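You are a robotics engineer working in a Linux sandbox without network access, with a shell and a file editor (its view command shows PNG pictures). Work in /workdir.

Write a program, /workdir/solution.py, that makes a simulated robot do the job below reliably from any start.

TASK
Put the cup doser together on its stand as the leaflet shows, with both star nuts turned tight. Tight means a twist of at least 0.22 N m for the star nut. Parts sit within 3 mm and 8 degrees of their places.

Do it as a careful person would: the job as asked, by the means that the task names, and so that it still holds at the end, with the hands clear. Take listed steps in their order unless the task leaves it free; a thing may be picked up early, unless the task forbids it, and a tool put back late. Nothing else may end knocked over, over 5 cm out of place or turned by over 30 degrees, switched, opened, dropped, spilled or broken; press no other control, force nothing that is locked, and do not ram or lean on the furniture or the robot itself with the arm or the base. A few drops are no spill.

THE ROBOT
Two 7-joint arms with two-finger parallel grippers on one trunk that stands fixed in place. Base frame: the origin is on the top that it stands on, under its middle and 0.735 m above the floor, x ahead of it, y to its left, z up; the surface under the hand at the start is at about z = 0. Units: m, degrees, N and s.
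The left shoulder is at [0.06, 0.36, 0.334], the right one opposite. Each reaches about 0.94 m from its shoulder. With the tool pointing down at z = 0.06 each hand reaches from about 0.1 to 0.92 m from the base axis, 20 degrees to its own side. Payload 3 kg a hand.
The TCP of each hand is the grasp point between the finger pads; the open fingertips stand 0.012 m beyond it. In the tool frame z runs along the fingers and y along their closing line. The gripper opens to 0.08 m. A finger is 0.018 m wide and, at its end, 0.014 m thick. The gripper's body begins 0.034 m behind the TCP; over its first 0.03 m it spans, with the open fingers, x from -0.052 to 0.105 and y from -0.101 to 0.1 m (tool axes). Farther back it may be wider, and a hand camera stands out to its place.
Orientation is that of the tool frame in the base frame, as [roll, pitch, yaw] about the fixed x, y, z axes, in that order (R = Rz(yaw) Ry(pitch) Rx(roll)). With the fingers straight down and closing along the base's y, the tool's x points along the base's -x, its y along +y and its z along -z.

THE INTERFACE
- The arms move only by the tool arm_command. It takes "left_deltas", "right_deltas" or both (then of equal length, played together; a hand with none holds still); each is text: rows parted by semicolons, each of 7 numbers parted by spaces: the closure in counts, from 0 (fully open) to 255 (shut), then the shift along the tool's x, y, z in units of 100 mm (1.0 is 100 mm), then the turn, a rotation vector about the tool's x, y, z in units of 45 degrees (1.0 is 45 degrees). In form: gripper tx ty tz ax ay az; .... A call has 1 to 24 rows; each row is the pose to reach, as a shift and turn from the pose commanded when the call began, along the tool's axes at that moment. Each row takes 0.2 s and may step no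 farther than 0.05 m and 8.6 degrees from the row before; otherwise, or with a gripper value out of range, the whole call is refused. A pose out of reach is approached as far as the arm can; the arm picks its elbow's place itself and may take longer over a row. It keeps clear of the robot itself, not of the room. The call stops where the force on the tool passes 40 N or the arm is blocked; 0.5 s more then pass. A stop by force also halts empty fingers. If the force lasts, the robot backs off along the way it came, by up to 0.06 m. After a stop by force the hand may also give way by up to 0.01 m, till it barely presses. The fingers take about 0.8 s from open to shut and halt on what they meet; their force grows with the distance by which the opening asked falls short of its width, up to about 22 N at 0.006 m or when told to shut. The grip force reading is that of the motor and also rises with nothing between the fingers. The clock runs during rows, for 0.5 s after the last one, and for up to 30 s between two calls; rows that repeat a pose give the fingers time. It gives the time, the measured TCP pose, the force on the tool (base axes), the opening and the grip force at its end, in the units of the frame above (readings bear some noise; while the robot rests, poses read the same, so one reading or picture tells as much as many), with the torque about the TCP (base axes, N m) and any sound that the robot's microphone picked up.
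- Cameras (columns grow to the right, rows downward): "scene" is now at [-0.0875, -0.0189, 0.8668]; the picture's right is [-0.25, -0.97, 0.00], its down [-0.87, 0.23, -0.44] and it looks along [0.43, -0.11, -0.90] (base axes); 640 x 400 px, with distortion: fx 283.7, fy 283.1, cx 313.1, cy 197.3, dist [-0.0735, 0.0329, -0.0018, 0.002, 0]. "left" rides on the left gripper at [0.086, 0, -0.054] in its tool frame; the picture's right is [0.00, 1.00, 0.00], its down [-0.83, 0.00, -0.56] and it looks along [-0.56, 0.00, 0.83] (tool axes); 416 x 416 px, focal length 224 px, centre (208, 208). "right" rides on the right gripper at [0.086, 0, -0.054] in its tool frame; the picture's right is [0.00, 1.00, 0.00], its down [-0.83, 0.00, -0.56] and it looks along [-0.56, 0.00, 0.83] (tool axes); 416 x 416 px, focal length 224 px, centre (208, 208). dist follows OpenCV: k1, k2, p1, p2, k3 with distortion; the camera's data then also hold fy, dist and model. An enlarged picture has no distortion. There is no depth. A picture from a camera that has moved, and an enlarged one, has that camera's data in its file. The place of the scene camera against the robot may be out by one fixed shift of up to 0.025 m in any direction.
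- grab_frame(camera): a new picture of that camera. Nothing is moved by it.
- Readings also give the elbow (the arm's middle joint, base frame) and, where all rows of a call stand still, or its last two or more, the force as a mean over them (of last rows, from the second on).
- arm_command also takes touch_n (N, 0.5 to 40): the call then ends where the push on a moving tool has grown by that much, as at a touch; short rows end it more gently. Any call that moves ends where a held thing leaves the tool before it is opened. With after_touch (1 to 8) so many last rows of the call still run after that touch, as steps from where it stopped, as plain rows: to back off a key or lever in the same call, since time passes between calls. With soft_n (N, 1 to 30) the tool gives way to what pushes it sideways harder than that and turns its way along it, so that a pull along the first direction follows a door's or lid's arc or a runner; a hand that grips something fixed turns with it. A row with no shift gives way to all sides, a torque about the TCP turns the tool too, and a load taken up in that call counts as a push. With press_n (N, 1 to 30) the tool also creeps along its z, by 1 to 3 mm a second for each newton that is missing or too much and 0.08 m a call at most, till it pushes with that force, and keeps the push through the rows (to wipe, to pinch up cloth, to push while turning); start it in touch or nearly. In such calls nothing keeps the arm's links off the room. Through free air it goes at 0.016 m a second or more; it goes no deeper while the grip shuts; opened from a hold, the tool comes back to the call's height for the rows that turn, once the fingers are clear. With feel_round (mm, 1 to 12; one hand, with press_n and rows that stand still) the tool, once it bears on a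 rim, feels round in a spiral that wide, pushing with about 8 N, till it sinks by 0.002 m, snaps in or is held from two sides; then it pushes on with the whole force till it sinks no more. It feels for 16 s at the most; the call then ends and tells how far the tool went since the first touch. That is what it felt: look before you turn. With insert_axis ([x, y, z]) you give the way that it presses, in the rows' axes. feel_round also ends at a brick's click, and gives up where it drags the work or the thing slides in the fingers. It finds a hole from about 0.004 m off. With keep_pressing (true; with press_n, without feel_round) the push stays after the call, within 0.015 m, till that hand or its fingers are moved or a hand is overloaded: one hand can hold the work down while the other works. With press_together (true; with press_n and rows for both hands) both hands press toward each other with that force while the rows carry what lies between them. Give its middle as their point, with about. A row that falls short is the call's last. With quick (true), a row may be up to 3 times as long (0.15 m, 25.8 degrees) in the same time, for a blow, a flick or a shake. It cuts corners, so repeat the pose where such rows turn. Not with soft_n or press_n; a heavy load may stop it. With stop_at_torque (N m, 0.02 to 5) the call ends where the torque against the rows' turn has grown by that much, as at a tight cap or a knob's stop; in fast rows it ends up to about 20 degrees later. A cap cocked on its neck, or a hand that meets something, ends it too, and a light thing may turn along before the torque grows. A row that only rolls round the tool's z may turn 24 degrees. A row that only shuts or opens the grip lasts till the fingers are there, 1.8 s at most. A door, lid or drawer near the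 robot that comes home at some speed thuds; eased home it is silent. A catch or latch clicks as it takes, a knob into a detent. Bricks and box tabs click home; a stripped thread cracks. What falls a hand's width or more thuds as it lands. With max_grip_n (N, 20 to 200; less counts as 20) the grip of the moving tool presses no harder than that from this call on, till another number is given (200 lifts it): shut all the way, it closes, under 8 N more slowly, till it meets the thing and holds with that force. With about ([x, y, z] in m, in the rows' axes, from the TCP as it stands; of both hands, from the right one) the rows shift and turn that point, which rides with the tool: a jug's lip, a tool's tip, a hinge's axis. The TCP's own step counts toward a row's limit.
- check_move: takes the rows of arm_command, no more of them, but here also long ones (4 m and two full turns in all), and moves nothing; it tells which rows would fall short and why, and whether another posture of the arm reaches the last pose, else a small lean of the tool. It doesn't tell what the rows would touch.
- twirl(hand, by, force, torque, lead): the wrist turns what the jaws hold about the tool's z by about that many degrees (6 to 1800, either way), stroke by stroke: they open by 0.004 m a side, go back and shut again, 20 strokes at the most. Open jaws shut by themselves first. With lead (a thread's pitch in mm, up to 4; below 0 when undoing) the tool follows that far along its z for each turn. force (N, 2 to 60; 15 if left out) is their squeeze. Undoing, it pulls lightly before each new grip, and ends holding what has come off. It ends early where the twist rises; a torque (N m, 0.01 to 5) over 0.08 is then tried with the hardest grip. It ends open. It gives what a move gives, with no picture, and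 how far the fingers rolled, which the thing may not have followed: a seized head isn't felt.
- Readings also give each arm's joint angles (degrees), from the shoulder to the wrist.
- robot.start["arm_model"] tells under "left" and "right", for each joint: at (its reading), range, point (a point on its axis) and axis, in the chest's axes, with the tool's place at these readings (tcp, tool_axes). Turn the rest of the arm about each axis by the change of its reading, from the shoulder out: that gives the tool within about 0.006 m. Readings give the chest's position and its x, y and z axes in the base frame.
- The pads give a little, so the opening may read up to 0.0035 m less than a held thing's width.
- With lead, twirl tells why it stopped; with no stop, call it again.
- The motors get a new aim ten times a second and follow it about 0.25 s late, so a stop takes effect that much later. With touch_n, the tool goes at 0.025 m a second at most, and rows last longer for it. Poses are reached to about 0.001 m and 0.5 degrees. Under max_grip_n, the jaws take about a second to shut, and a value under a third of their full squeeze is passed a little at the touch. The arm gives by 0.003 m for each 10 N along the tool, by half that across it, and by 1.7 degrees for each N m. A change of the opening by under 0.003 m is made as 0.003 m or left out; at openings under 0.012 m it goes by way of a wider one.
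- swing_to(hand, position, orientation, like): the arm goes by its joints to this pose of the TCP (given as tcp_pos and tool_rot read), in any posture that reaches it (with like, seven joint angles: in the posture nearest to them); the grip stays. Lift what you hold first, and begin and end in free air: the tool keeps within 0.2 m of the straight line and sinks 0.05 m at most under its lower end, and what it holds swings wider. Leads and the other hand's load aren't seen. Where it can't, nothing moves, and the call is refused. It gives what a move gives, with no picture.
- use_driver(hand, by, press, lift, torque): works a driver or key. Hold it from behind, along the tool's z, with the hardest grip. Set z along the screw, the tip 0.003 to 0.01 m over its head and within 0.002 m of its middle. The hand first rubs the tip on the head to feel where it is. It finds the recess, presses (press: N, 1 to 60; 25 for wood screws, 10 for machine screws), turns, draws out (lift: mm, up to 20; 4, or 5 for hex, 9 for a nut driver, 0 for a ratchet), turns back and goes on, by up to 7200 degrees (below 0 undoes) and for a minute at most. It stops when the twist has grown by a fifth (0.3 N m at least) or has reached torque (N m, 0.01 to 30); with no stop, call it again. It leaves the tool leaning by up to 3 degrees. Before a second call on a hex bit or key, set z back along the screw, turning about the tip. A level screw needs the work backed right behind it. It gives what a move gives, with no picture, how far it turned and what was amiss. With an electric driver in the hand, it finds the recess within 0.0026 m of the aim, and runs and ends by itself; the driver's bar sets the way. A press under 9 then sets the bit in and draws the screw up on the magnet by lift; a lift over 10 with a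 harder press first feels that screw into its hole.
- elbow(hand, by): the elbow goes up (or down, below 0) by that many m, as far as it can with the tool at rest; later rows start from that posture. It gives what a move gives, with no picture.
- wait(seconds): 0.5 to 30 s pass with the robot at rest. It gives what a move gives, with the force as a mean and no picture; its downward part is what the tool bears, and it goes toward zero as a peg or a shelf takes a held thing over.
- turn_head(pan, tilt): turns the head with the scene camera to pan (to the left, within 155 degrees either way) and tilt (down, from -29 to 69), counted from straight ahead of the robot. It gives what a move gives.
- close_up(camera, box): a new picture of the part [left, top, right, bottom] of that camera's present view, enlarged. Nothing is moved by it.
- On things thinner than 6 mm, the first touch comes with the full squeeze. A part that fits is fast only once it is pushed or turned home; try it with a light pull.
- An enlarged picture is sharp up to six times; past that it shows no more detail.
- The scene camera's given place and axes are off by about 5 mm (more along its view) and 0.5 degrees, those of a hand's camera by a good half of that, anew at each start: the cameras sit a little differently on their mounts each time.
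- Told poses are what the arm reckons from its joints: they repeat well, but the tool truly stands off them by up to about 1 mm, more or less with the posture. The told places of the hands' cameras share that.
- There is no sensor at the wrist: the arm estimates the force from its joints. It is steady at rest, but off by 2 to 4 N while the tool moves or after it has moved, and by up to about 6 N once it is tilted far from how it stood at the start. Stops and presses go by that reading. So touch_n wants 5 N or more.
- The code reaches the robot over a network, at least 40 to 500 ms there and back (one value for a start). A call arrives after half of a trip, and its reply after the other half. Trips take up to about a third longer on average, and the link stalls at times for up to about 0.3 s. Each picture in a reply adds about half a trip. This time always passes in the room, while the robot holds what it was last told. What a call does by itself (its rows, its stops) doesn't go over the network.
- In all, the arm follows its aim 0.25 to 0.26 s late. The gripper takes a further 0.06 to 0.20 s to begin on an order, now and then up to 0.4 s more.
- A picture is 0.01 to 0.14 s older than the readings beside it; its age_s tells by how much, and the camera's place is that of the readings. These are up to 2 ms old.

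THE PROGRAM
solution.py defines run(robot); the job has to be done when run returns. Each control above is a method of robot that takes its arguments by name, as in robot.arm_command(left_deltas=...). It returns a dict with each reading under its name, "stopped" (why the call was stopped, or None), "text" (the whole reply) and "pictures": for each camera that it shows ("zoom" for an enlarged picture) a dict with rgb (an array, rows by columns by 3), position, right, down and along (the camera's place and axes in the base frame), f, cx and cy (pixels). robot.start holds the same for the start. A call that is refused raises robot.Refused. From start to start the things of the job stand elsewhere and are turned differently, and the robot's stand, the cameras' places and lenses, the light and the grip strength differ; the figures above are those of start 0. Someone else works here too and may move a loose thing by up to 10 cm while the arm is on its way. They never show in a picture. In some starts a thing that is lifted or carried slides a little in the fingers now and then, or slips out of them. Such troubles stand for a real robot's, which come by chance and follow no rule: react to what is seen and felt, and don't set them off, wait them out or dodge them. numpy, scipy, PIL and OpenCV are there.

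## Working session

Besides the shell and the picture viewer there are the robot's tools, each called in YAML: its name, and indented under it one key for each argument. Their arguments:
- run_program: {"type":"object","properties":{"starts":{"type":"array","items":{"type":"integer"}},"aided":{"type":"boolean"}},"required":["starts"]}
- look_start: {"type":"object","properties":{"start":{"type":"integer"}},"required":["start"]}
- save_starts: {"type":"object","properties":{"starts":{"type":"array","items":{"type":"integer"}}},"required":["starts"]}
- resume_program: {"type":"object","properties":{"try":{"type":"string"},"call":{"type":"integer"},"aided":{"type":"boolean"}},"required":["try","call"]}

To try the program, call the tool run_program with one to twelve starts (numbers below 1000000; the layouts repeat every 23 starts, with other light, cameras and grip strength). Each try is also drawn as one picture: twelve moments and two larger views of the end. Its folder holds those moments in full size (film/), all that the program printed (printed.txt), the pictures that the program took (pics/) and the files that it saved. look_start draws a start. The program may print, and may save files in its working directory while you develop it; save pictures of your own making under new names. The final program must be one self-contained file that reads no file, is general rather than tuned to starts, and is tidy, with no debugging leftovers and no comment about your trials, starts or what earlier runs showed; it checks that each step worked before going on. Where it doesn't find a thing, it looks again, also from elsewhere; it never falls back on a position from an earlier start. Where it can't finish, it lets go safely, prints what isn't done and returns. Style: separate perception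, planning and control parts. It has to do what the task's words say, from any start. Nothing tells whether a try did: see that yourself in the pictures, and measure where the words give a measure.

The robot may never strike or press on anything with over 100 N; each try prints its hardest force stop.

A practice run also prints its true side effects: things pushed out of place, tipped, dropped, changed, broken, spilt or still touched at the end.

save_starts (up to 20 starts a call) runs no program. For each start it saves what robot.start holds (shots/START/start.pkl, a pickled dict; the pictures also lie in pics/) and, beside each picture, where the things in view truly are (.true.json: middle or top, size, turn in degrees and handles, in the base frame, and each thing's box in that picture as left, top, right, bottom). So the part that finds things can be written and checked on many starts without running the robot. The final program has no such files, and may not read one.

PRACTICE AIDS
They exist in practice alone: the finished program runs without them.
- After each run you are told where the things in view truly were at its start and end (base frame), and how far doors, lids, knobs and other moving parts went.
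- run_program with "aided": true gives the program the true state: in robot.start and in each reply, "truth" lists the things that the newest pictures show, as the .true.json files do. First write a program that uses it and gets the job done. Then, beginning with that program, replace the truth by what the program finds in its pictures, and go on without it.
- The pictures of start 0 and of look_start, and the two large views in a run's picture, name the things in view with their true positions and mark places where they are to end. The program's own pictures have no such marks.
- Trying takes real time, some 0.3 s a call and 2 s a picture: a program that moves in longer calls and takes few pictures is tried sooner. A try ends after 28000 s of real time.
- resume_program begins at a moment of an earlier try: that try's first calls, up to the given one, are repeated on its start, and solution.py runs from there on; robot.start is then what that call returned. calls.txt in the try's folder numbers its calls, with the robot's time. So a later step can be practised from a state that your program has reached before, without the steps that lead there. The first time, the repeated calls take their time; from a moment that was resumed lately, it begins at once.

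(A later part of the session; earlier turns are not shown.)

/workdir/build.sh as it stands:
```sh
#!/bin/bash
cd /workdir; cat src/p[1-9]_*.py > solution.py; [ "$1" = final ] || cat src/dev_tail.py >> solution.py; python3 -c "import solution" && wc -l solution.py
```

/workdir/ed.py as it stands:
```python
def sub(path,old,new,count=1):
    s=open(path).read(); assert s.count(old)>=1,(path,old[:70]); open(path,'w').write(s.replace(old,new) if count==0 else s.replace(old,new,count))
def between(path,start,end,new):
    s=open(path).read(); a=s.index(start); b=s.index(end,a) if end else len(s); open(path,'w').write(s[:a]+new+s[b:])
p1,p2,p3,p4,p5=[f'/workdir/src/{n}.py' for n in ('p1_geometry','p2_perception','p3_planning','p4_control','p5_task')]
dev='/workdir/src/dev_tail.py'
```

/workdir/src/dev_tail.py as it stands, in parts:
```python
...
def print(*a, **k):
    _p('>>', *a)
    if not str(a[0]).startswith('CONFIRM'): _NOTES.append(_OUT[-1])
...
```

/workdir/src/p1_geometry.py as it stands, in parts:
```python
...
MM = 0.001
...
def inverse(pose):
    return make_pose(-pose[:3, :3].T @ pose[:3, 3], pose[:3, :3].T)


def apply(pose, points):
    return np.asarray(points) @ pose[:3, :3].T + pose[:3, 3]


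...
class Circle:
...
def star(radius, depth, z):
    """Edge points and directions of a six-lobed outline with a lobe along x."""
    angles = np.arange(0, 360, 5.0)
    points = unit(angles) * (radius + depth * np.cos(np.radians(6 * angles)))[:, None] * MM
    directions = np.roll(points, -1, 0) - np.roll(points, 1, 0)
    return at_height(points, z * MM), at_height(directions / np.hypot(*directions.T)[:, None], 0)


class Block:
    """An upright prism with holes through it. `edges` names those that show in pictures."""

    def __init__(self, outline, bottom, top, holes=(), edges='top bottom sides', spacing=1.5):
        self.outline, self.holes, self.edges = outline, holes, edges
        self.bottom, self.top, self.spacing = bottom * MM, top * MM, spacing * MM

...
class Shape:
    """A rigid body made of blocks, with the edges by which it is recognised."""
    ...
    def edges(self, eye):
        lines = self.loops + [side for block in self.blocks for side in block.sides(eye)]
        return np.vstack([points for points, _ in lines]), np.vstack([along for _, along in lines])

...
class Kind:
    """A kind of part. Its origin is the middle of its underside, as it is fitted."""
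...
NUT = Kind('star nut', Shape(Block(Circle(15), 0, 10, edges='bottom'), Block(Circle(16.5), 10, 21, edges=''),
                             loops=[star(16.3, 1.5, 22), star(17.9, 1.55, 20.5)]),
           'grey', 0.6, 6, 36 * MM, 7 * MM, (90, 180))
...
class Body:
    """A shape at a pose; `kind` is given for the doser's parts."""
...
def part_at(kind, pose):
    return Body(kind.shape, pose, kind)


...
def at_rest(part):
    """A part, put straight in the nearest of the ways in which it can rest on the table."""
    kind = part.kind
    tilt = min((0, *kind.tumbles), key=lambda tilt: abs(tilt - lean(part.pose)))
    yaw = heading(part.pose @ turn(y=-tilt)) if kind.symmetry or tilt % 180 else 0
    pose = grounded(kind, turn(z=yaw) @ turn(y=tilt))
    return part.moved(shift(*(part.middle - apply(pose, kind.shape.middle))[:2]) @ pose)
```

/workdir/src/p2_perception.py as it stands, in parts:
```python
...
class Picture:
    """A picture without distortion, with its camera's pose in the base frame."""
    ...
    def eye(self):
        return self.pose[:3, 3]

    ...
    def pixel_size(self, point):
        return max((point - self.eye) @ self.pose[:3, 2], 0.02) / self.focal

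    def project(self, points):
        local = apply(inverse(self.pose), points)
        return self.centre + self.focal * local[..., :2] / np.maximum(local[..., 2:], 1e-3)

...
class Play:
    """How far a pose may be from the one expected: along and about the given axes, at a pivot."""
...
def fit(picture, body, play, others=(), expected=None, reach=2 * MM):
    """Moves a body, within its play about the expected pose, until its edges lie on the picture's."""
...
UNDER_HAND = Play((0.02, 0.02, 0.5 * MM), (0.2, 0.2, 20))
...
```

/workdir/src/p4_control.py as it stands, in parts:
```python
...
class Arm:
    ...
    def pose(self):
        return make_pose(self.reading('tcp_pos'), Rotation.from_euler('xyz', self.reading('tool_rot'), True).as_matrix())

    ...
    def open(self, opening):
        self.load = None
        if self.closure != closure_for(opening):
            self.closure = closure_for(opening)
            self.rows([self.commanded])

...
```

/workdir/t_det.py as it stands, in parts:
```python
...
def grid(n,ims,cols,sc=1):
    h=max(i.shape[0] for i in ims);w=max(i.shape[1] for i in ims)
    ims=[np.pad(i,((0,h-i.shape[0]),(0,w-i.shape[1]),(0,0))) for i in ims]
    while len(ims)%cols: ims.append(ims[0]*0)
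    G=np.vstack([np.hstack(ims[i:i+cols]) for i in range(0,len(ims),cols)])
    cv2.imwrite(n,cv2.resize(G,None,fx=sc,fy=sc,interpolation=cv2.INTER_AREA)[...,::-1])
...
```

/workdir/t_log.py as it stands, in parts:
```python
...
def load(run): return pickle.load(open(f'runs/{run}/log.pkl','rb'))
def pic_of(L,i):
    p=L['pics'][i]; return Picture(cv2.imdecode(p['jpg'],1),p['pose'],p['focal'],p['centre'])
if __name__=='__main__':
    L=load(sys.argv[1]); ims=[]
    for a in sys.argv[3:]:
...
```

View /workdir/runs/016_start8/film.png

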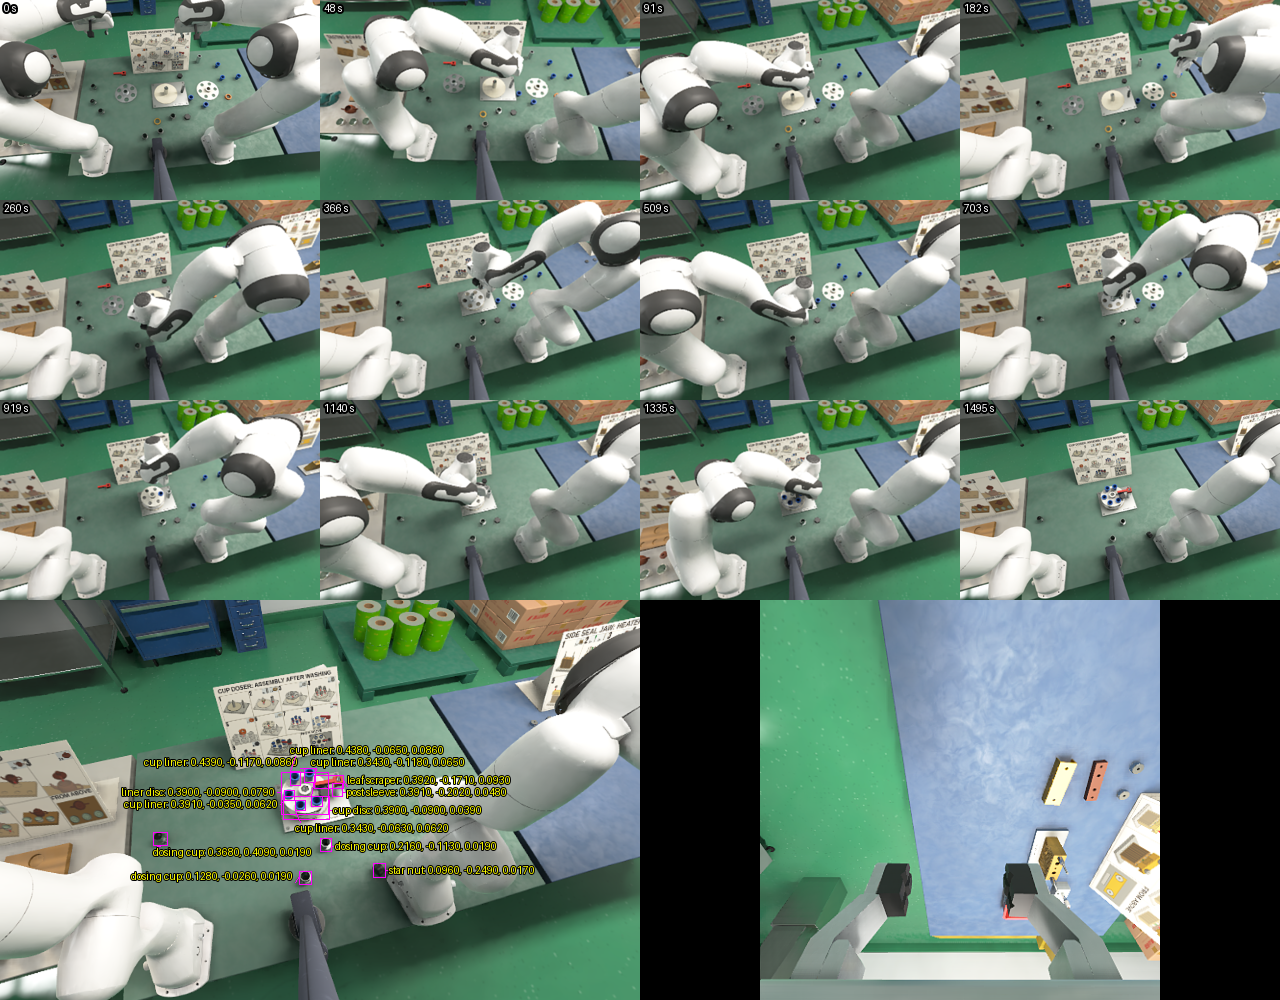

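```bash
cd /workdir && diff <(sed -n '105,135p' runs/015_start8/calls.txt) <(sed -n '105,135p' runs/016_start8/calls.txt) -y | cut -c1-120; grep -n "grip .* dosing\|stock\|discover" runs/015_start8/dev.txt | cut -c1-700 | head -12; sed -n 111,140p runs/015_start8/dev.txt | grep -v extra | cut -c1-220
```

```text
105 310.2 s close_up						105 310.2 s close_up
106 311.9 s arm_command						106 311.9 s arm_command
107 313.4 s arm_command						107 313.4 s arm_command
108 314.8 s arm_command						108 314.8 s arm_command
109 317.8 s arm_command						109 317.8 s arm_command
110 321.1 s arm_command						110 321.1 s arm_command
111 326.9 s arm_command						111 326.9 s arm_command
112 328.3 s arm_command						112 328.3 s arm_command
113 330.5 s arm_command						113 330.5 s arm_command
114 331.2 s close_up						114 331.2 s close_up
115 335.2 s arm_command						115 335.2 s arm_command
116 339.3 s arm_command						116 339.3 s arm_command
117 343.6 s arm_command						117 343.6 s arm_command
118 344.2 s close_up						118 344.2 s close_up
119 348.4 s arm_command						119 348.4 s arm_command
120 348.9 s close_up						120 348.9 s close_up
121 351.6 s arm_command						121 351.6 s arm_command
122 353.8 s arm_command						122 353.8 s arm_command
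123 356.2 s arm_command						123 356.2 s arm_command
124 361.8 s arm_command						124 361.8 s arm_command
125 366.4 s arm_command					      |	125 365.9 s arm_command
126 370.8 s arm_command					      |	126 369.8 s arm_command
127 375.4 s swing_to					      |	127 370.4 s swing_to
128 376.0 s close_up					      |	128 371.0 s close_up
129 382.2 s arm_command					      |	129 377.1 s arm_command
130 382.7 s close_up					      |	130 377.6 s close_up
131 384.4 s arm_command					      |	131 379.4 s arm_command
132 385.9 s arm_command					      |	132 380.8 s arm_command
133 387.3 s arm_command					      |	133 382.2 s arm_command
134 390.4 s arm_command					      |	134 384.5 s arm_command
135 392.0 s arm_command					      |	135 386.1 s arm_command
16:[32] take_stock  t=101.8 real=81 cpu=12
18:[43]   discover [6, 7, 8, 9, 10, 11, 12, 13] ['thrust ring [0.198, -0.013]', 'cup disc [0.428, 0.188]', 'scraper [0.598, 0.236]', 'liner disc [0.392, -0.389]', 'cup liner [0.473, -0.636]', 'cup liner [0.333, -0.251]', 'cup liner [0.472, -0.513]', 'cup liner [0.595, -0.515]', 'cup liner [0.272, -0.338]', 'post sleeve [0.657, -0.377]', 'dosing cup [0.129, -0.025]', 'dosing cup [0.107, 0.071]', 'star nut [0.528, -0.212]', 'star nut [0.207, -0.207]', 'dosing cup [0.369, 0.411]', 'dosing cup [0.216, -0.112]', 'dosing cup [0.492, 0.42]', 'dosing cup [0.293, 0.348]'] missing ['dose spacer', 'cup liner']
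28:[54]   discover [17] ['dose spacer [0.325, -0.518]', 'cup liner [0.145, -0.569]'] missing []
121:[118] grip right dosing cup [0.292, 0.347] cost 11.6 tilt 0 q [ 40.5  63.1  49.3  71.5 -47.6  66.2 -27.5] t=343.6 real=342 cpu=69
166:[142] grip right dosing cup [0.107, 0.069] cost 6.4 tilt 0 q [ 56.9   6.2  26.  150.7  -6.9  23.5 -91. ] t=405.9 real=414 cpu=73
202:[167] grip left dosing cup [0.49, 0.419] cost 6.1 tilt 0 q [-41.7   7.3  32.2 149.7  -9.3  24.4 -31. ] t=471.3 real=474 cpu=76
233:[186] grip left dosing cup [0.216, -0.113] cost 5.3 tilt 0 q [ 35.   17.3  34.8 137.  -19.7  30.3 -34.2] t=518.6 real=525 cpu=78
265:[208] grip left dosing cup [0.368, 0.408] cost 10.4 tilt 0 q [-22.6 -10.7  16.4 171.7   9.2  18.9 -75.2] t=570.0 real=584 cpu=80
293:[226] grip left dosing cup [0.128, -0.025] cost 23.8 tilt 0 q [   7.7    1.5   71.5  158.    -4.    21.2 -141.9] t=612.2 real=645 cpu=82
798:[555] take_stock  t=1512.2 real=2276 cpu=120
803:[566]   discover [128, 129, 130, 131, 132, 133, 134, 135] ['star nut [0.529, -0.212]', 'star nut [0.207, -0.207]'] missing ['scraper']
806:[568]   discover [136] [] missing ['scraper']
[114] fit_part ==== 3 dosing cup t=330.5 real=330 cpu=66
[116]   swung right 1 [ 49.2  52.6  29.6  76.7 -26.5  57.5 -34.2] dq [-23.   2.  30.   2. -27.   2.  14.] elbow off 0.077 err 0.0189 2.78
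[116] >> Trying again: the right arm was stopped on its way.
[116] fit_part ==== 3 dosing cup t=339.3 real=337 cpu=67
[117]   swung right 1 [ 40.5  63.1  49.3  71.5 -47.6  66.2 -27.5] dq [-32.  13.  50.  -3. -48.  11.  21.] elbow off 0.115 err 0.0005 0.37
[118]   locate p33 review dosing cup sup 0.62 shown 1.00 col 0.52 d [-1.03 -1.43  0.01] r [ 0.02 -0.02  1.9 ]
[118]   locate p33 review dosing cup sup 0.70 shown 1.00 col 0.26 d [-1.09 -1.04  0.05] r [-0.02 -0.01 -0.77]
[118] grip right dosing cup [0.292, 0.347] cost 11.6 tilt 0 q [ 40.5  63.1  49.3  71.5 -47.6  66.2 -27.5] t=343.6 real=342 cpu=69
[120]   locate p34 grip dosing cup sup 0.70 shown 1.00 col 0.29 d [-0.76  0.47 -0.55] r [0.1  0.09 5.11]
[123] line_up right w 0.0295 held [ 0.0026  0.     38.2001] t=356.2 real=353 cpu=69
[124] REFUSED swing_to was refused: it found no way there; nothing moved {'hand': 'right', 'position': array([ 0.39 , -0.146,  0.184]), 'orientation': array([-180. ,   -0.1,  -60.8]), 'like': array([ 33.682, -11.273,  -0
[124]   swung right 2 [-80.2  29.6 108.3 153.8 -42.   44.6 -55.9] dq [-114.   41.  109.   -3.  -42.   10.   30.] elbow off 0.158 err 0.0012 0.23
[124] >> Trying again: swing_to was refused: it found no way there; nothing moved.
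[124] fit_part ==== 3 dosing cup t=361.8 real=362 cpu=70
[124] line_up right w 0.0295 held [ 0.0026  0.     38.2001] t=361.8 real=362 cpu=70
[125] REFUSED swing_to was refused: it found no way there; nothing moved {'hand': 'right', 'position': array([ 0.39 , -0.145,  0.184]), 'orientation': array([-179.7,    0.1,  -60.7]), 'like': array([ 33.682, -11.273,  -0
[125]   swung right 2 [-82.2  27.6 110.3 154.3 -39.5  42.9 -57.9] dq [-116.   39.  111.   -3.  -39.    9.   28.] elbow off 0.146 err 0.0015 0.18
[125] >> Trying again: swing_to was refused: it found no way there; nothing moved.
[125] fit_part ==== 3 dosing cup t=366.4 real=368 cpu=70
[125] line_up right w 0.0295 held [ 0.0026  0.     38.2001] t=366.4 real=368 cpu=70
```

View /workdir/runs/015_start8/film.png

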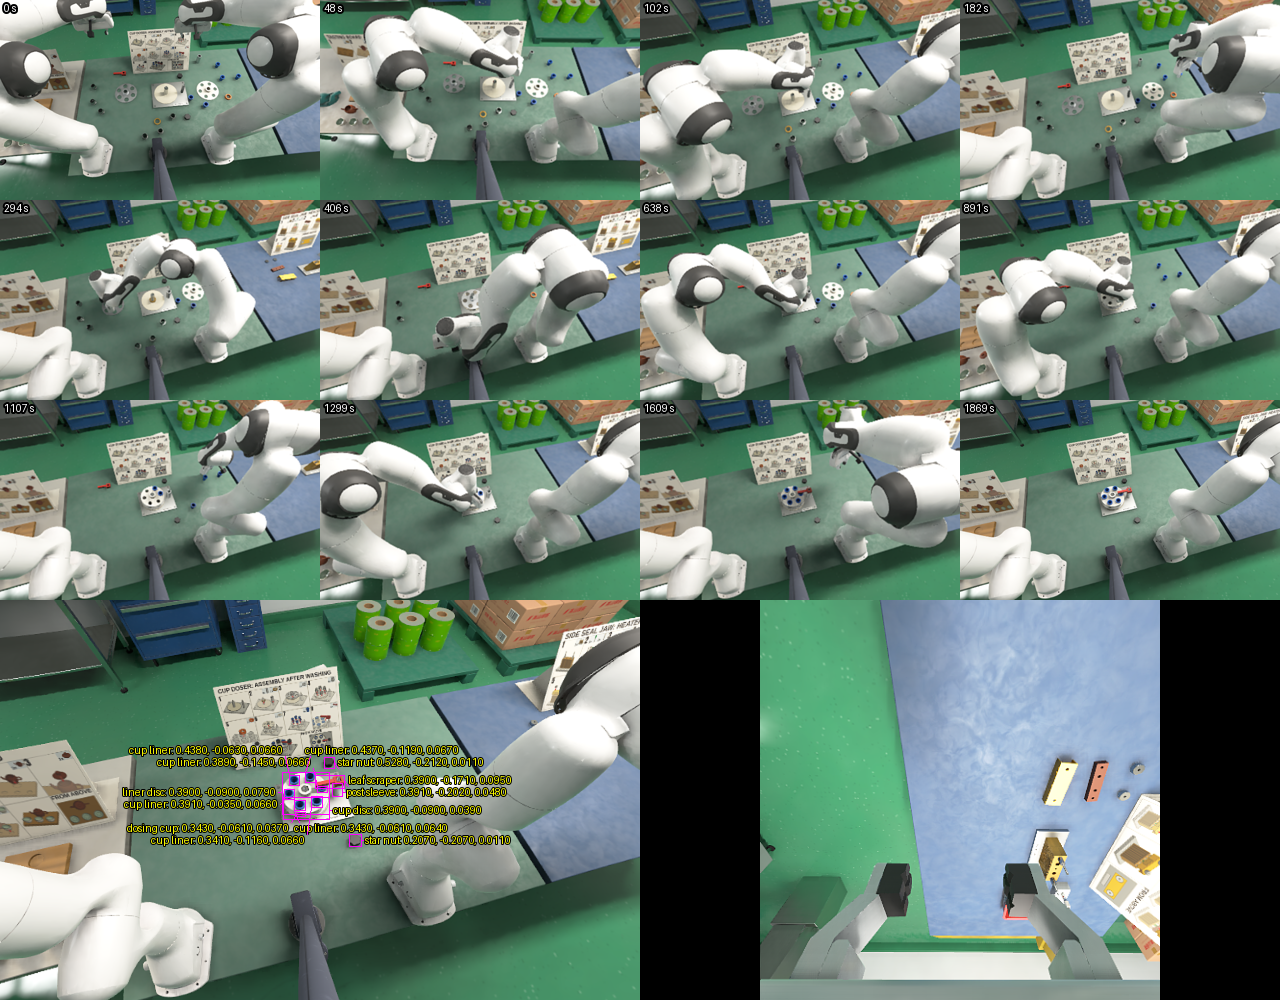

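```bash
cd /workdir && sed -n '/==== 18/,$p' runs/016_start8/dev.txt | grep -v "extra" | cut -c1-250 | head -70
```

```text
[249] fit_part ==== 18 star nut t=1338.5 real=1239 cpu=29
[251]   swung left 2 [ 66.7  25.    8.6 119.6  -6.3  36.1 -35.6] dq [-8.  0.  8. -0. -6.  1.  4.] elbow off 0.018 err 0.0004 0.29
[252]   locate p41 review star nut sup 0.60 shown 1.00 col 0.99 d [-1.5  -0.9   0.47] r [-0.06  0.02  0.28]
[252] grip left star nut [0.207, -0.207] cost 3.6 tilt 0 q [ 66.7  25.    8.6 119.6  -6.3  36.1 -35.6] t=1345.1 real=1244 cpu=31
[254]   locate p42 grip star nut sup 0.65 shown 1.00 col 1.00 d [0.47 0.31 1.12] r [-0.06  0.02 -0.4 ]
[257] line_up left w 0.0332 held [ 0.1234  0.     26.2999] t=1358.2 real=1251 cpu=31
[258]   swung left 1 [ 50.6  14.7   3.1 125.1  -1.2  40.5 -50.5] dq [-4.  0.  4. -0. -1.  0.  1.] elbow off 0.005 err 0.0003 0.26
[259]   fit p43 measure_load star nut sup 0.49 shown 0.85 col 1.00 d [-0.07 -1.23  0.42] r [-0.21  0.07 -0.06]
[259]   locate p43 measure_load star nut sup 0.57 shown 0.85 col 1.00 d [1.11 3.36 3.31] r [ 1.49 -0.35  0.34]
[259]   fit p43 sight_seat stand sup 0.78 shown 0.28 d [-0.4  -0.64  0.26] r [ 0.   -0.02 -0.11]
[260]   swung left 1 [ 50.   15.    3.7 125.6   0.2  38.5 -52. ] dq [-3.  0.  3. -0. -2.  0.  1.] elbow off 0.005 err 0.0001 0.05
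[261]   fit p44 measure_load star nut sup 0.57 shown 0.84 col 1.00 d [ 0.22  0.23 -0.02] r [ 0.04 -0.02 -0.12]
[261]   locate p44 measure_load star nut sup 0.57 shown 0.84 col 1.00 d [0.27 0.34 0.03] r [ 0.13 -0.14 -0.15]
[261]   fit p44 sight_seat stand sup 0.77 shown 0.26 d [-0.06  0.2   0.16] r [-0.   -0.02  0.01]
[263]   fit p45 measure_load star nut sup 0.55 shown 0.85 col 0.99 d [-0.12  0.09 -0.01] r [ 0.05 -0.02  0.21]
[263]   locate p45 measure_load star nut sup 0.54 shown 0.85 col 0.99 d [-0.07  0.23  0.05] r [ 0.27 -0.08  0.27]
[263]   fit p45 sight_seat stand sup 0.67 shown 0.22 d [-0.13 -0.16  0.17] r [-0.   -0.02 -0.07]
[267]    P cmd 17.2 off [ 0.2 -0.2 17.8] rot [ 0.2 -0.1  0. ] F [0.1, 0.6, 2.3] M [0.04, 0.58, 2.3] T [-0.1, -0.1, 0.04] w 0.0332
[268]    P cmd 16.2 off [ 0.1  0.  17.8] rot [-0.3 -0.1  0. ] F [0.8, 0.7, 4.5] M [0.37, 0.97, 4.61] T [-0.07, -0.13, 0.05] w 0.0332
[269]    P cmd 15.2 off [ 0.1 -0.1 17.8] rot [-0.2 -0.   0. ] F [-1.8, 2.2, 7.2] M [-1.85, 2.17, 7.19] T [-0.03, -0.08, 0.06] w 0.0332
[270]   call twirl left {'by': 1080, 'lead': 1.25, 'torque': 0.4} stopped: the grip shut on nothing [0.3888, -0.0924, 0.1298] F [1.4, 0.5, -0.1] T [-0.05, 0.21, 0.07] w 0.0 {'t': 1401.8, 'fingers rolled': 170.0, 'strokes': 2}
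[270]    P twirled off [-0.6  0.5 14.5] rot [-0.3  0.5  9.7] F [1.4, 0.5, -0.1] M [1.38, 0.56, -0.06] T [-0.05, 0.21, 0.07] w 0.0
[270] , tilt: [-14.9, 60.0]
stops so far: 1, the hardest at 45 N
fingers rolled: 170.0
strokes: 2
stopped: the grip shut on nothing
[274]   fit p47 sight_seat stand sup 0.71 shown 0.27 d [ 0.1   0.41 -0.01] r [ 0.01 -0.01  0.02]
[274] >> CONFIRM star nut 0.18 1.0 0.86 9.1
[274] fit_part ==== 19 star nut t=1406.1 real=1290 cpu=32
[276]   swung left 1 [57.4 49.1 -9.1 77.1  8.8 54.5 61.6] dq [ 6.  0. -8. -0.  8.  0. -4.] elbow off 0.019 err 0.0006 0.33
[277]   locate p48 review star nut sup 0.51 shown 1.00 col 1.00 d [ 0.55 -0.02  0.43] r [ 0.01 -0.04  1.94]
[277] grip left star nut [0.529, -0.212] cost 5.7 tilt 0 q [57.4 49.1 -9.1 77.1  8.8 54.5 61.6] t=1414.1 real=1295 cpu=34
[279]   locate p49 grip star nut sup 0.58 shown 1.00 col 1.00 d [-0.28  0.6   1.06] r [ 0.04 -0.08 -0.6 ]
[282] line_up left w 0.0384 held [ 0.3121  0.     26.4004] t=1427.2 real=1304 cpu=34
[283]   swung left 2 [ 47.7  29.   13.2 103.4  -8.7  48.5 -40.4] dq [-11.   1.  13.  -0.  -8.   0.   5.] elbow off 0.026 err 0.0008 0.14
[284]   fit p50 measure_load star nut sup 0.47 shown 1.00 col 1.00 d [ 0.11 -1.24  0.58] r [-0.27  0.08 -0.03]
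[284]   locate p50 measure_load star nut sup 0.55 shown 1.00 col 1.00 d [1.41 3.5  3.61] r [ 0.95 -0.67  0.15]
[284]   fit p50 sight_seat stand sup 0.70 shown 0.16 d [ 0.73 -0.35  0.26] r [-0.01 -0.01 -0.04]
[285]   swung left 1 [ 47.4  29.9  13.6 102.8  -8.   48.1 -40.9] dq [-12.   1.  14.  -0.  -9.   1.   6.] elbow off 0.029 err 0.0009 0.35
[286]   fit p51 measure_load star nut sup 0.54 shown 1.00 col 1.00 d [-0.08  0.03  0.02] r [ 0.02 -0.01  0.22]
[286]   locate p51 measure_load star nut sup 0.53 shown 1.00 col 1.00 d [0.07 0.25 0.18] r [ 0.1  -0.13  0.6 ]
[286]   fit p51 sight_seat stand sup 0.73 shown 0.15 d [0.04 0.32 0.06] r [-0.   -0.01 -0.05]
[288]   fit p52 measure_load star nut sup 0.52 shown 1.00 col 1.00 d [ 0.05  0.12 -0.  ] r [ 0.02 -0.01  0.41]
[288]   locate p52 measure_load star nut sup 0.51 shown 1.00 col 1.00 d [0.15 0.12 0.01] r [-0.26 -0.39  1.04]
[288]   fit p52 sight_seat stand sup 0.72 shown 0.13 d [0.16 0.18 0.04] r [ 0.   -0.01  0.02]
[292]    P cmd 18.0 off [ 0.3  0.4 18. ] rot [-0.2  0.1 -0. ] F [2.3, 2.1, -0.7] M [2.29, 2.09, -0.75] T [-0.14, 0.2, 0.09] w 0.0384
[293]    P cmd 17.0 off [ 0.3  0.3 18. ] rot [-0.2  0.1 -0. ] F [2.0, 2.5, 1.7] M [2.02, 2.43, 1.67] T [-0.11, 0.2, 0.08] w 0.0384
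[294]    P cmd 16.0 off [ 0.2  0.3 18. ] rot [-0.2 -0.   0. ] F [3.7, 1.8, 3.3] M [3.65, 1.81, 3.3] T [-0.11, 0.17, 0.09] w 0.0384
[295]    P cmd 15.0 off [ 0.2  0.  17.9] rot [-0.2  0.1 -0. ] F [1.2, 3.4, 5.2] M [1.09, 3.43, 5.16] T [-0.07, 0.21, 0.12] w 0.0384
[296]   call twirl left {'by': 1080, 'lead': 1.25, 'torque': 0.4} stopped: the grip shut on nothing [0.3899, -0.2046, 0.141] F [-0.2, 1.8, -0.9] T [-0.07, 0.01, 0.04] w 0.0 {'t': 1475.4, 'heard': 'thud', 'fingers rolled': 170.0, 'strokes': 2}
[296]    P twirled off [ 0.1  0.2 15.1] rot [ 0.1  0.3 10.1] F [-0.2, 1.8, -0.9] M [-0.09, 1.81, -0.86] T [-0.07, 0.01, 0.04] w 0.0
[296] , tilt: [-14.9, 60.0]
heard: thud
stops so far: 1, the hardest at 45 N
fingers rolled: 170.0
strokes: 2
stopped: the grip shut on nothing
[300]   fit p54 sight_seat stand sup 0.91 shown 0.10 d [-0.05  0.03  0.12] r [-0.    0.    0.03]
[300] >> CONFIRM star nut 0.12 0.83 0.23 -3.9
[300] >> The cup doser is assembled.
[302]   swung left 2 [-34.5   9.6 -60.2  94.8   8.5  80.6  -6. ] dq [ 56.   5. -60.  -0.   8.   1.  -6.] elbow off 0.036 err 0.0008 0.17
[303] END real 1353 cpu 36
```

```bash
cd /workdir && python3 t_log.py 016_start8 v/a.png 42r 43r 45r 42 43 45 && python3 - <<'E'
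import cv2
a=cv2.imread('v/a.png'); print(a.shape); cv2.imwrite('v/a.png',cv2.resize(a,None,fx=1.35,fy=1.35,interpolation=cv2.INTER_CUBIC))
E
```

```text
(832, 1248, 3)
```

View /workdir/v/a.png

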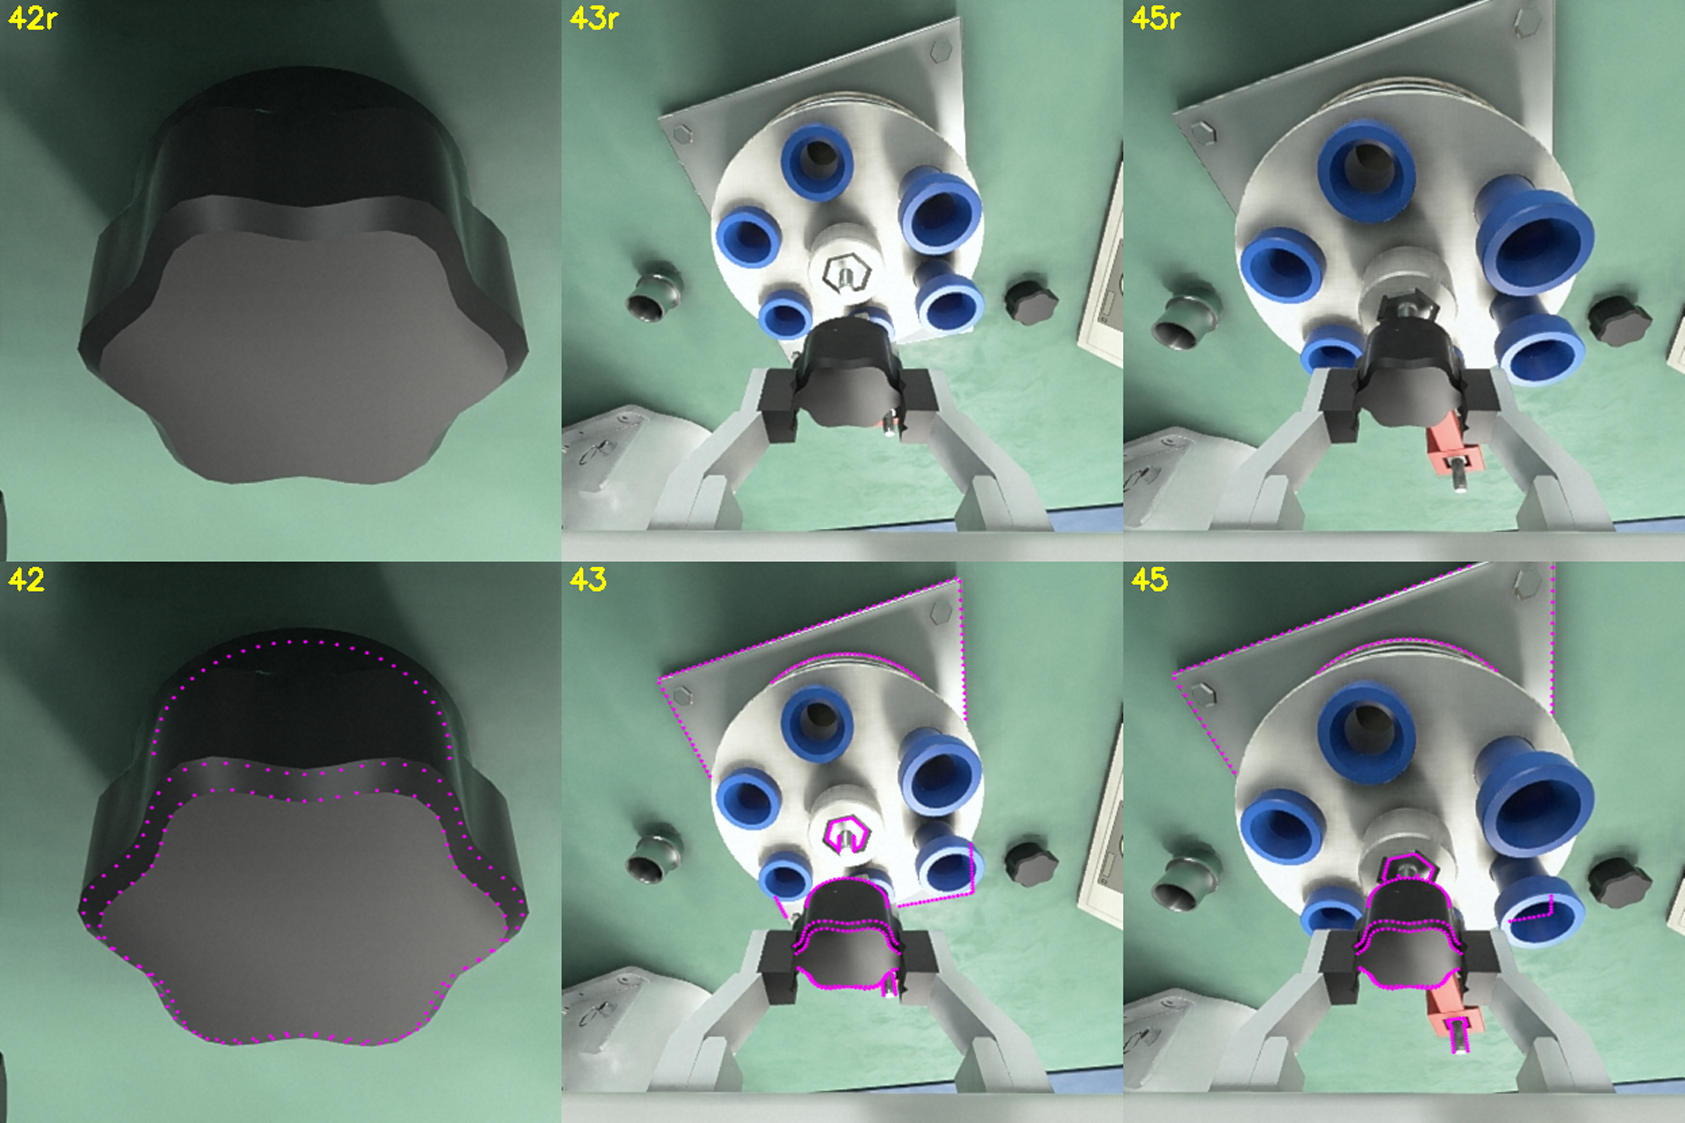

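```bash
cd /workdir && cat > t_nut.py <<'E'
import sys; sys.argv=['x']
exec(open('t_log.py').read().split("if __name__=='__main__':\n    L=")[0])
L=load('016_start8')
def nut(rb=16.3,R=17.9,a=1.55,zs=20.5,Rt=16.3,at=1.5,zt=22,hb=10):
    return Shape(Block(Circle(rb), 0, hb, edges='bottom sides'), Block(Circle(16.2), hb, 21, edges=''), loops=[star(Rt,at,zt), star(R,a,zs)])
F={f['pic']:f for f in L['fits'] if f['caller']=='grip' and f['name']=='star nut'}
from scipy.optimize import minimize
def score(x,show=False):
    sh=nut(*x); s=0; ims=[]
    for i,f in F.items():
        pic=PICS[i]; b=Body(sh,at_rest(part_at(NUT,f['pose'])).pose,NUT)
        m=fit(pic,b,Play((0.02,0.02,0.05*MM),(0.02,0.02,20)),[],reach=1.5*MM); s+=m.support
        if show:
            im=(255*(pic.rgb/255.)**0.5).astype(np.uint8); im=cv2.resize(im,None,fx=2,fy=2,interpolation=cv2.INTER_CUBIC)
            for u in pic.project(pic.edges(m.body)[0]): cv2.circle(im,tuple(((u*2+.5)*8).astype(int)),8,(255,0,255),-1,cv2.LINE_AA,3)
            ims.append(im); print(m.support,(m.body.pose[:3,3]-b.pose[:3,3])*1000)
    if show: grid('v/a.png',ims,2,1)
    return -s/len(F)
PICS={i:pic_of(L,i) for i in F}
x=np.array([16.3,17.9,1.55,20.5,16.3,1.5,22.])
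for it in range(3):
  for k in range(6):
    c=[(score(x+np.eye(7)[k]*d),d) for d in (-0.6,-0.3,-0.15,0,0.15,0.3,0.6)]
    x[k]+=min(c)[1]
  print(x,score(x))
score(x,True)
E
python3 t_nut.py
```

```text
[16.45 18.2   1.55 20.2  16.15  1.35 22.  ] -0.7636689781568943
[16.45 18.2   1.55 20.05 16.15  1.35 22.  ] -0.7645063726147577
[16.45 18.2   1.55 20.05 16.15  1.35 22.  ] -0.7645063726147577
0.7915156830879537 [-0.44061723 -1.07696366  0.02325004]
0.7374970621415617 [0.91547974 0.26753008 0.02541607]
```

View /workdir/v/a.png

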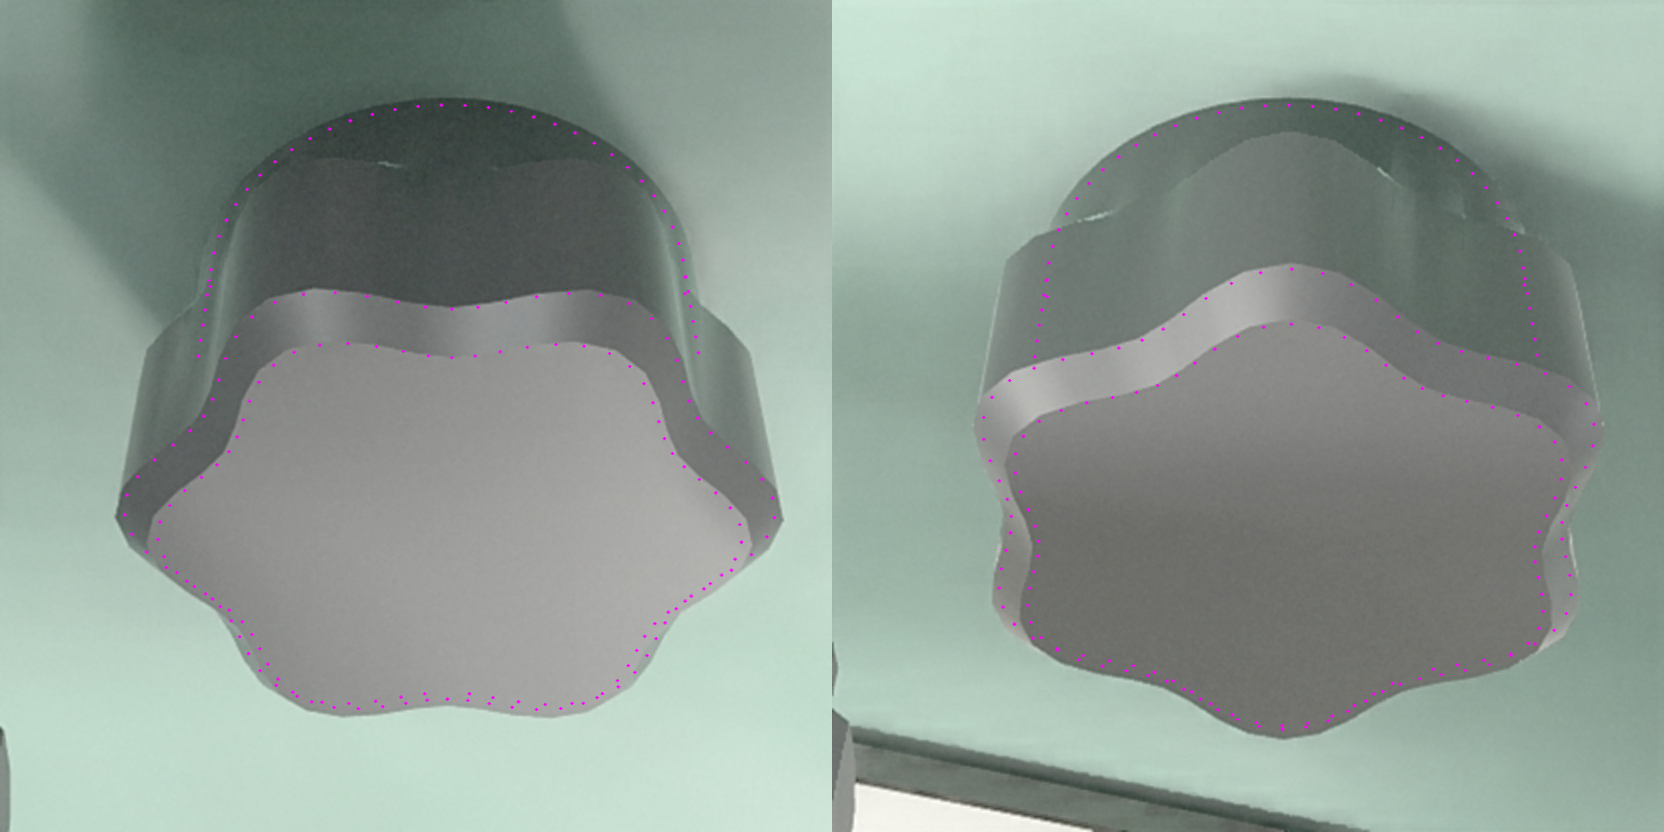

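```bash
cd /workdir && grep -rh -A12 '"star nut"' shots/*/pics/*.true.json 2>/dev/null | tr -d ' \n' | cut -c1-500; echo; python3 - <<'E'
import json,glob
seen={}
for f in glob.glob('shots/**/*.true.json',recursive=True)+glob.glob('start0/**/*.true.json',recursive=True):
    d=json.load(open(f))
    for t in (d if isinstance(d,list) else d.get('things',[])):
        seen.setdefault(t.get('name'),t)
for k,t in seen.items(): print(k,{a:b for a,b in t.items() if a not in('box','name')})
E
cat > t_nut.py <<'E'
import sys; sys.argv=['x']
exec(open('t_log.py').read().split("if __name__=='__main__':\n    L=")[0])
L=load('016_start8')
def nut(rb=17,R=18.5,a=1.5,zs=20,Rt=16.5,at=1.5,zt=22,hb=6):
    return Shape(Block(Circle(rb), 0, hb, edges='bottom sides'), Block(Circle(17), hb, 20.5, edges=''), loops=[star(Rt,at,zt), star(R,a,zs)])
F={f['pic']:f for f in L['fits'] if f['caller']=='grip' and f['name']=='star nut'}
sh=nut(); ims=[]
for i,f in F.items():
    pic=pic_of(L,i); b=Body(sh,at_rest(part_at(NUT,f['pose'])).pose,NUT)
    m=fit(pic,b,UNDER_HAND,[],reach=1.5*MM)
    im=(255*(pic.rgb/255.)**0.5).astype(np.uint8); im=cv2.resize(im,None,fx=2,fy=2,interpolation=cv2.INTER_CUBIC)
    for u in pic.project(pic.edges(m.body)[0]): cv2.circle(im,tuple(((u*2+.5)*8).astype(int)),8,(255,0,255),-1,cv2.LINE_AA,3)
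    ims.append(im); print(m.support,(m.body.pose[:3,3]-b.pose[:3,3])*1000)
grid('v/a.png',ims,2,1)
E
python3 t_nut.py
```

```text
{"time_s":0.0,"things":[{"name":"thrustring","centre":[0.233,-0.059,0.005],"size":[0.044,0.044,0.01],"yaw":-9.0,"tilt":0,"foot_top_z":[0.0,0.01]},{"name":"cupdisc","centre":[0.429,0.09,0.013],"size":[0.156,0.156,0.026],"yaw":-97.0,"tilt":0,"foot_top_z":[0.0,0.026],"box":[119,0,248,103]},{"name":"dosespacer","centre":[0.105,-0.145,0.007],"size":[0.042,0.042,0.014],"yaw":164.0,"tilt":0,"foot_top_z":[0.0,0.014]},{"name":"linerdisc","centre":[0.396,-0.438,0.013],"size":[0.156,0.156,0.026],"yaw":-6.0

thrust ring {'centre': [0.022, 0.219, 0.005], 'size': [0.044, 0.044, 0.01], 'yaw': 47.0, 'tilt': 0, 'foot_top_z': [0.0, 0.01]}
cup disc {'centre': [0.351, 0.269, 0.013], 'size': [0.156, 0.156, 0.026], 'yaw': -76.0, 'tilt': 0, 'foot_top_z': [0.0, 0.026]}
dose spacer {'centre': [0.003, -0.121, 0.007], 'size': [0.042, 0.042, 0.014], 'yaw': 58.0, 'tilt': 0, 'foot_top_z': [0.0, 0.014]}
liner disc {'centre': [0.295, -0.254, 0.013], 'size': [0.156, 0.156, 0.026], 'yaw': -83.0, 'tilt': 0, 'foot_top_z': [0.0, 0.026]}
dosing cup {'centre': [0.175, 0.144, 0.019], 'size': [0.037, 0.037, 0.038], 'yaw': -59.0, 'tilt': 0, 'foot_top_z': [0.0, 0.039]}
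cup liner {'centre': [0.2, -0.091, 0.02], 'size': [0.034, 0.032, 0.04], 'yaw': 156.0, 'tilt': 0, 'foot_top_z': [0.0, 0.04]}
post sleeve {'centre': [0.656, -0.376, 0.036], 'size': [0.03, 0.03, 0.071], 'yaw': 76.0, 'tilt': 0, 'foot_top_z': [0.0, 0.071]}
leaf scraper {'centre': [0.533, -0.255, 0.01], 'size': [0.093, 0.03, 0.02], 'yaw': -61.0, 'tilt': 0, 'foot_top_z': [0.0, 0.02]}
star nut {'centre': [0.232, -0.246, 0.011], 'size': [0.04, 0.034, 0.022], 'yaw': -172.0, 'tilt': 0, 'foot_top_z': [0.0, 0.022]}
0.8276604438556617 [-0.38892866 -0.8958794   0.44895664]
0.7755669026808745 [0.67342795 0.20797084 0.5428151 ]
```

View /workdir/v/a.png

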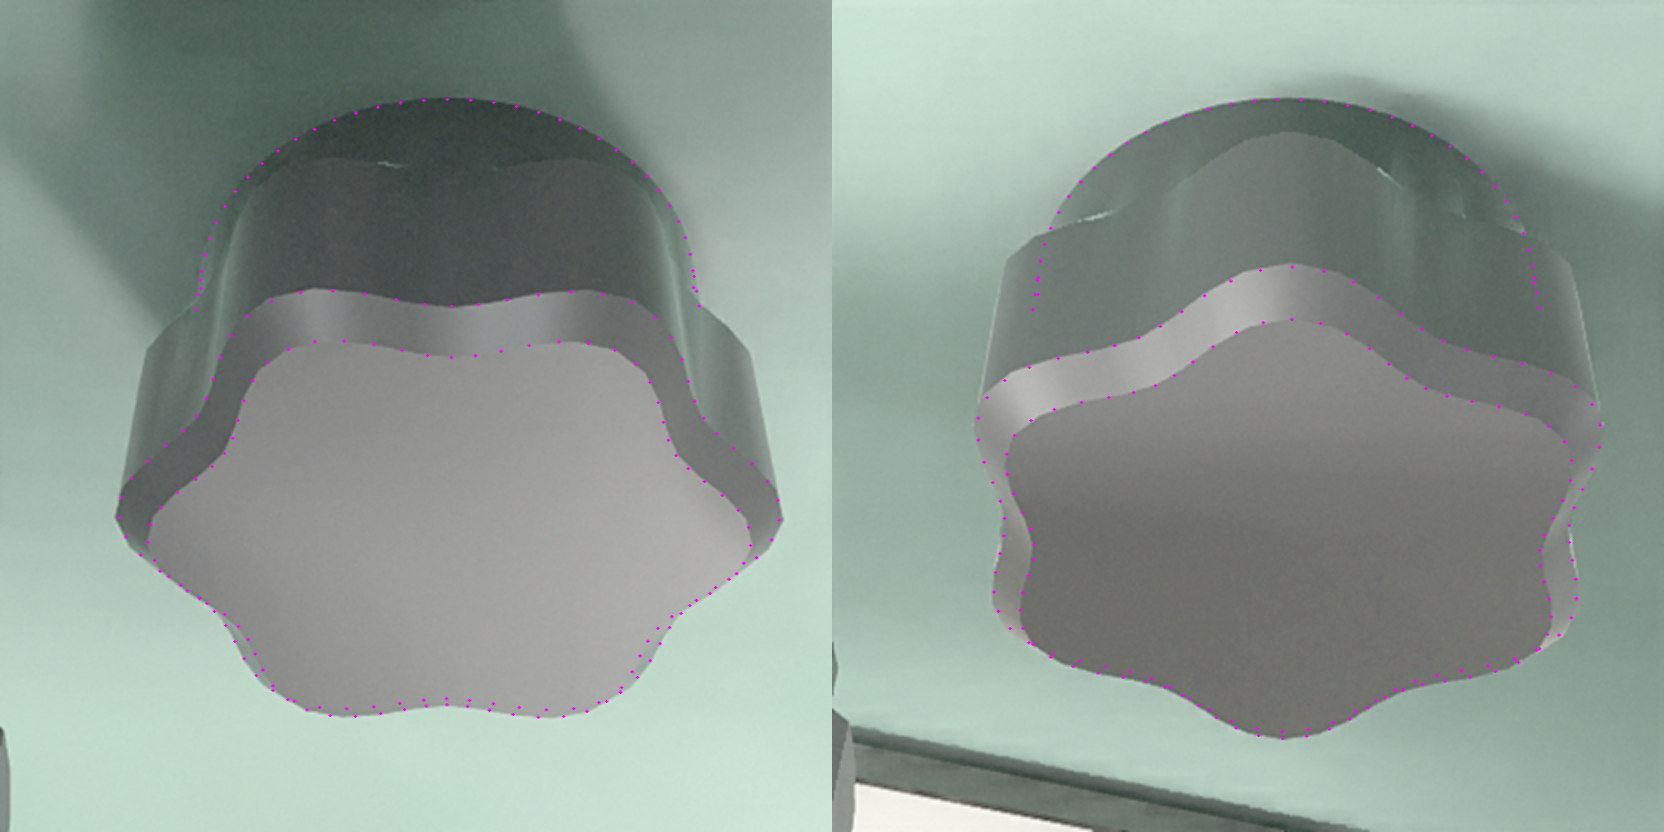

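```bash
cd /workdir && python3 - <<'E'
from ed import *
between(p1,"NUT = Kind(","KINDS = ","""NUT = Kind('star nut', Shape(Block(Circle(17), 0, 6, edges='bottom'), Block(Circle(17), 6, 20.5, edges=''),
                             loops=[star(16.5, 1.5, 22), star(18.5, 1.5, 20)]),
           'grey', 0.6, 6, 35 * MM, 8 * MM, (90, 180))
""")
E
./build.sh; cat > t_stud.py <<'E'
import sys; sys.argv=['x']
exec(open('t_log.py').read().split("if __name__=='__main__':\n    L=")[0])
ims=[]
for run in ('015_start8','016_start8'):
  L=load(run); S=list(L['states'].values())[-1]['stand']
  c=[]
  for i,p in enumerate(L['pics']):
    if p['cam']=='scene': continue
    pic=Picture(np.zeros((416,416,3),np.uint8),p['pose'],p['focal'],p['centre']) if False else None
    for name,pt in (('shaft',(0,0,0.099)),('post',(0.112,0,0.111))):
        P=apply(S,pt); l=apply(inverse(p['pose']),P)
        if l[2]<0.03: continue
        u=np.array(p['centre'])+p['focal']*l[:2]/l[2]
        side=np.hypot(*(P-p['pose'][:3,3])[:2])/np.linalg.norm(P-p['pose'][:3,3])
        if (u>40).all() and (u<376).all(): c.append((p['focal']/l[2]*side,i,name,u,P))
  for s,i,name,u,P in sorted(c,key=lambda t:-t[0])[:6]:
    pic=pic_of(L,i); r=int(0.016/pic.pixel_size(P)); u0=np.round(u).astype(int)
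    im=cv2.getRectSubPix(pic.rgb,(2*r,2*r),(float(u[0]),float(u[1]))); k=400/(2*r); im=cv2.resize(im,(400,400),interpolation=cv2.INTER_CUBIC)
    d=(pic.eye-P)[:2]; d/=np.hypot(*d)
    for z in np.arange(-8,8.1,2):
        q=(pic.project(P+np.r_[d*0.004,z*MM])-u)*k+200; cv2.circle(im,tuple((q*8).astype(int)),10,(255,0,255),-1,cv2.LINE_AA,3)
    cv2.putText(im,f'{run[:3]} {i} {name}',(5,20),0,0.6,(255,255,0),2); ims.append(im)
grid('v/a.png',ims,4,1)
E
python3 t_stud.py
```

```text
1898 solution.py
```

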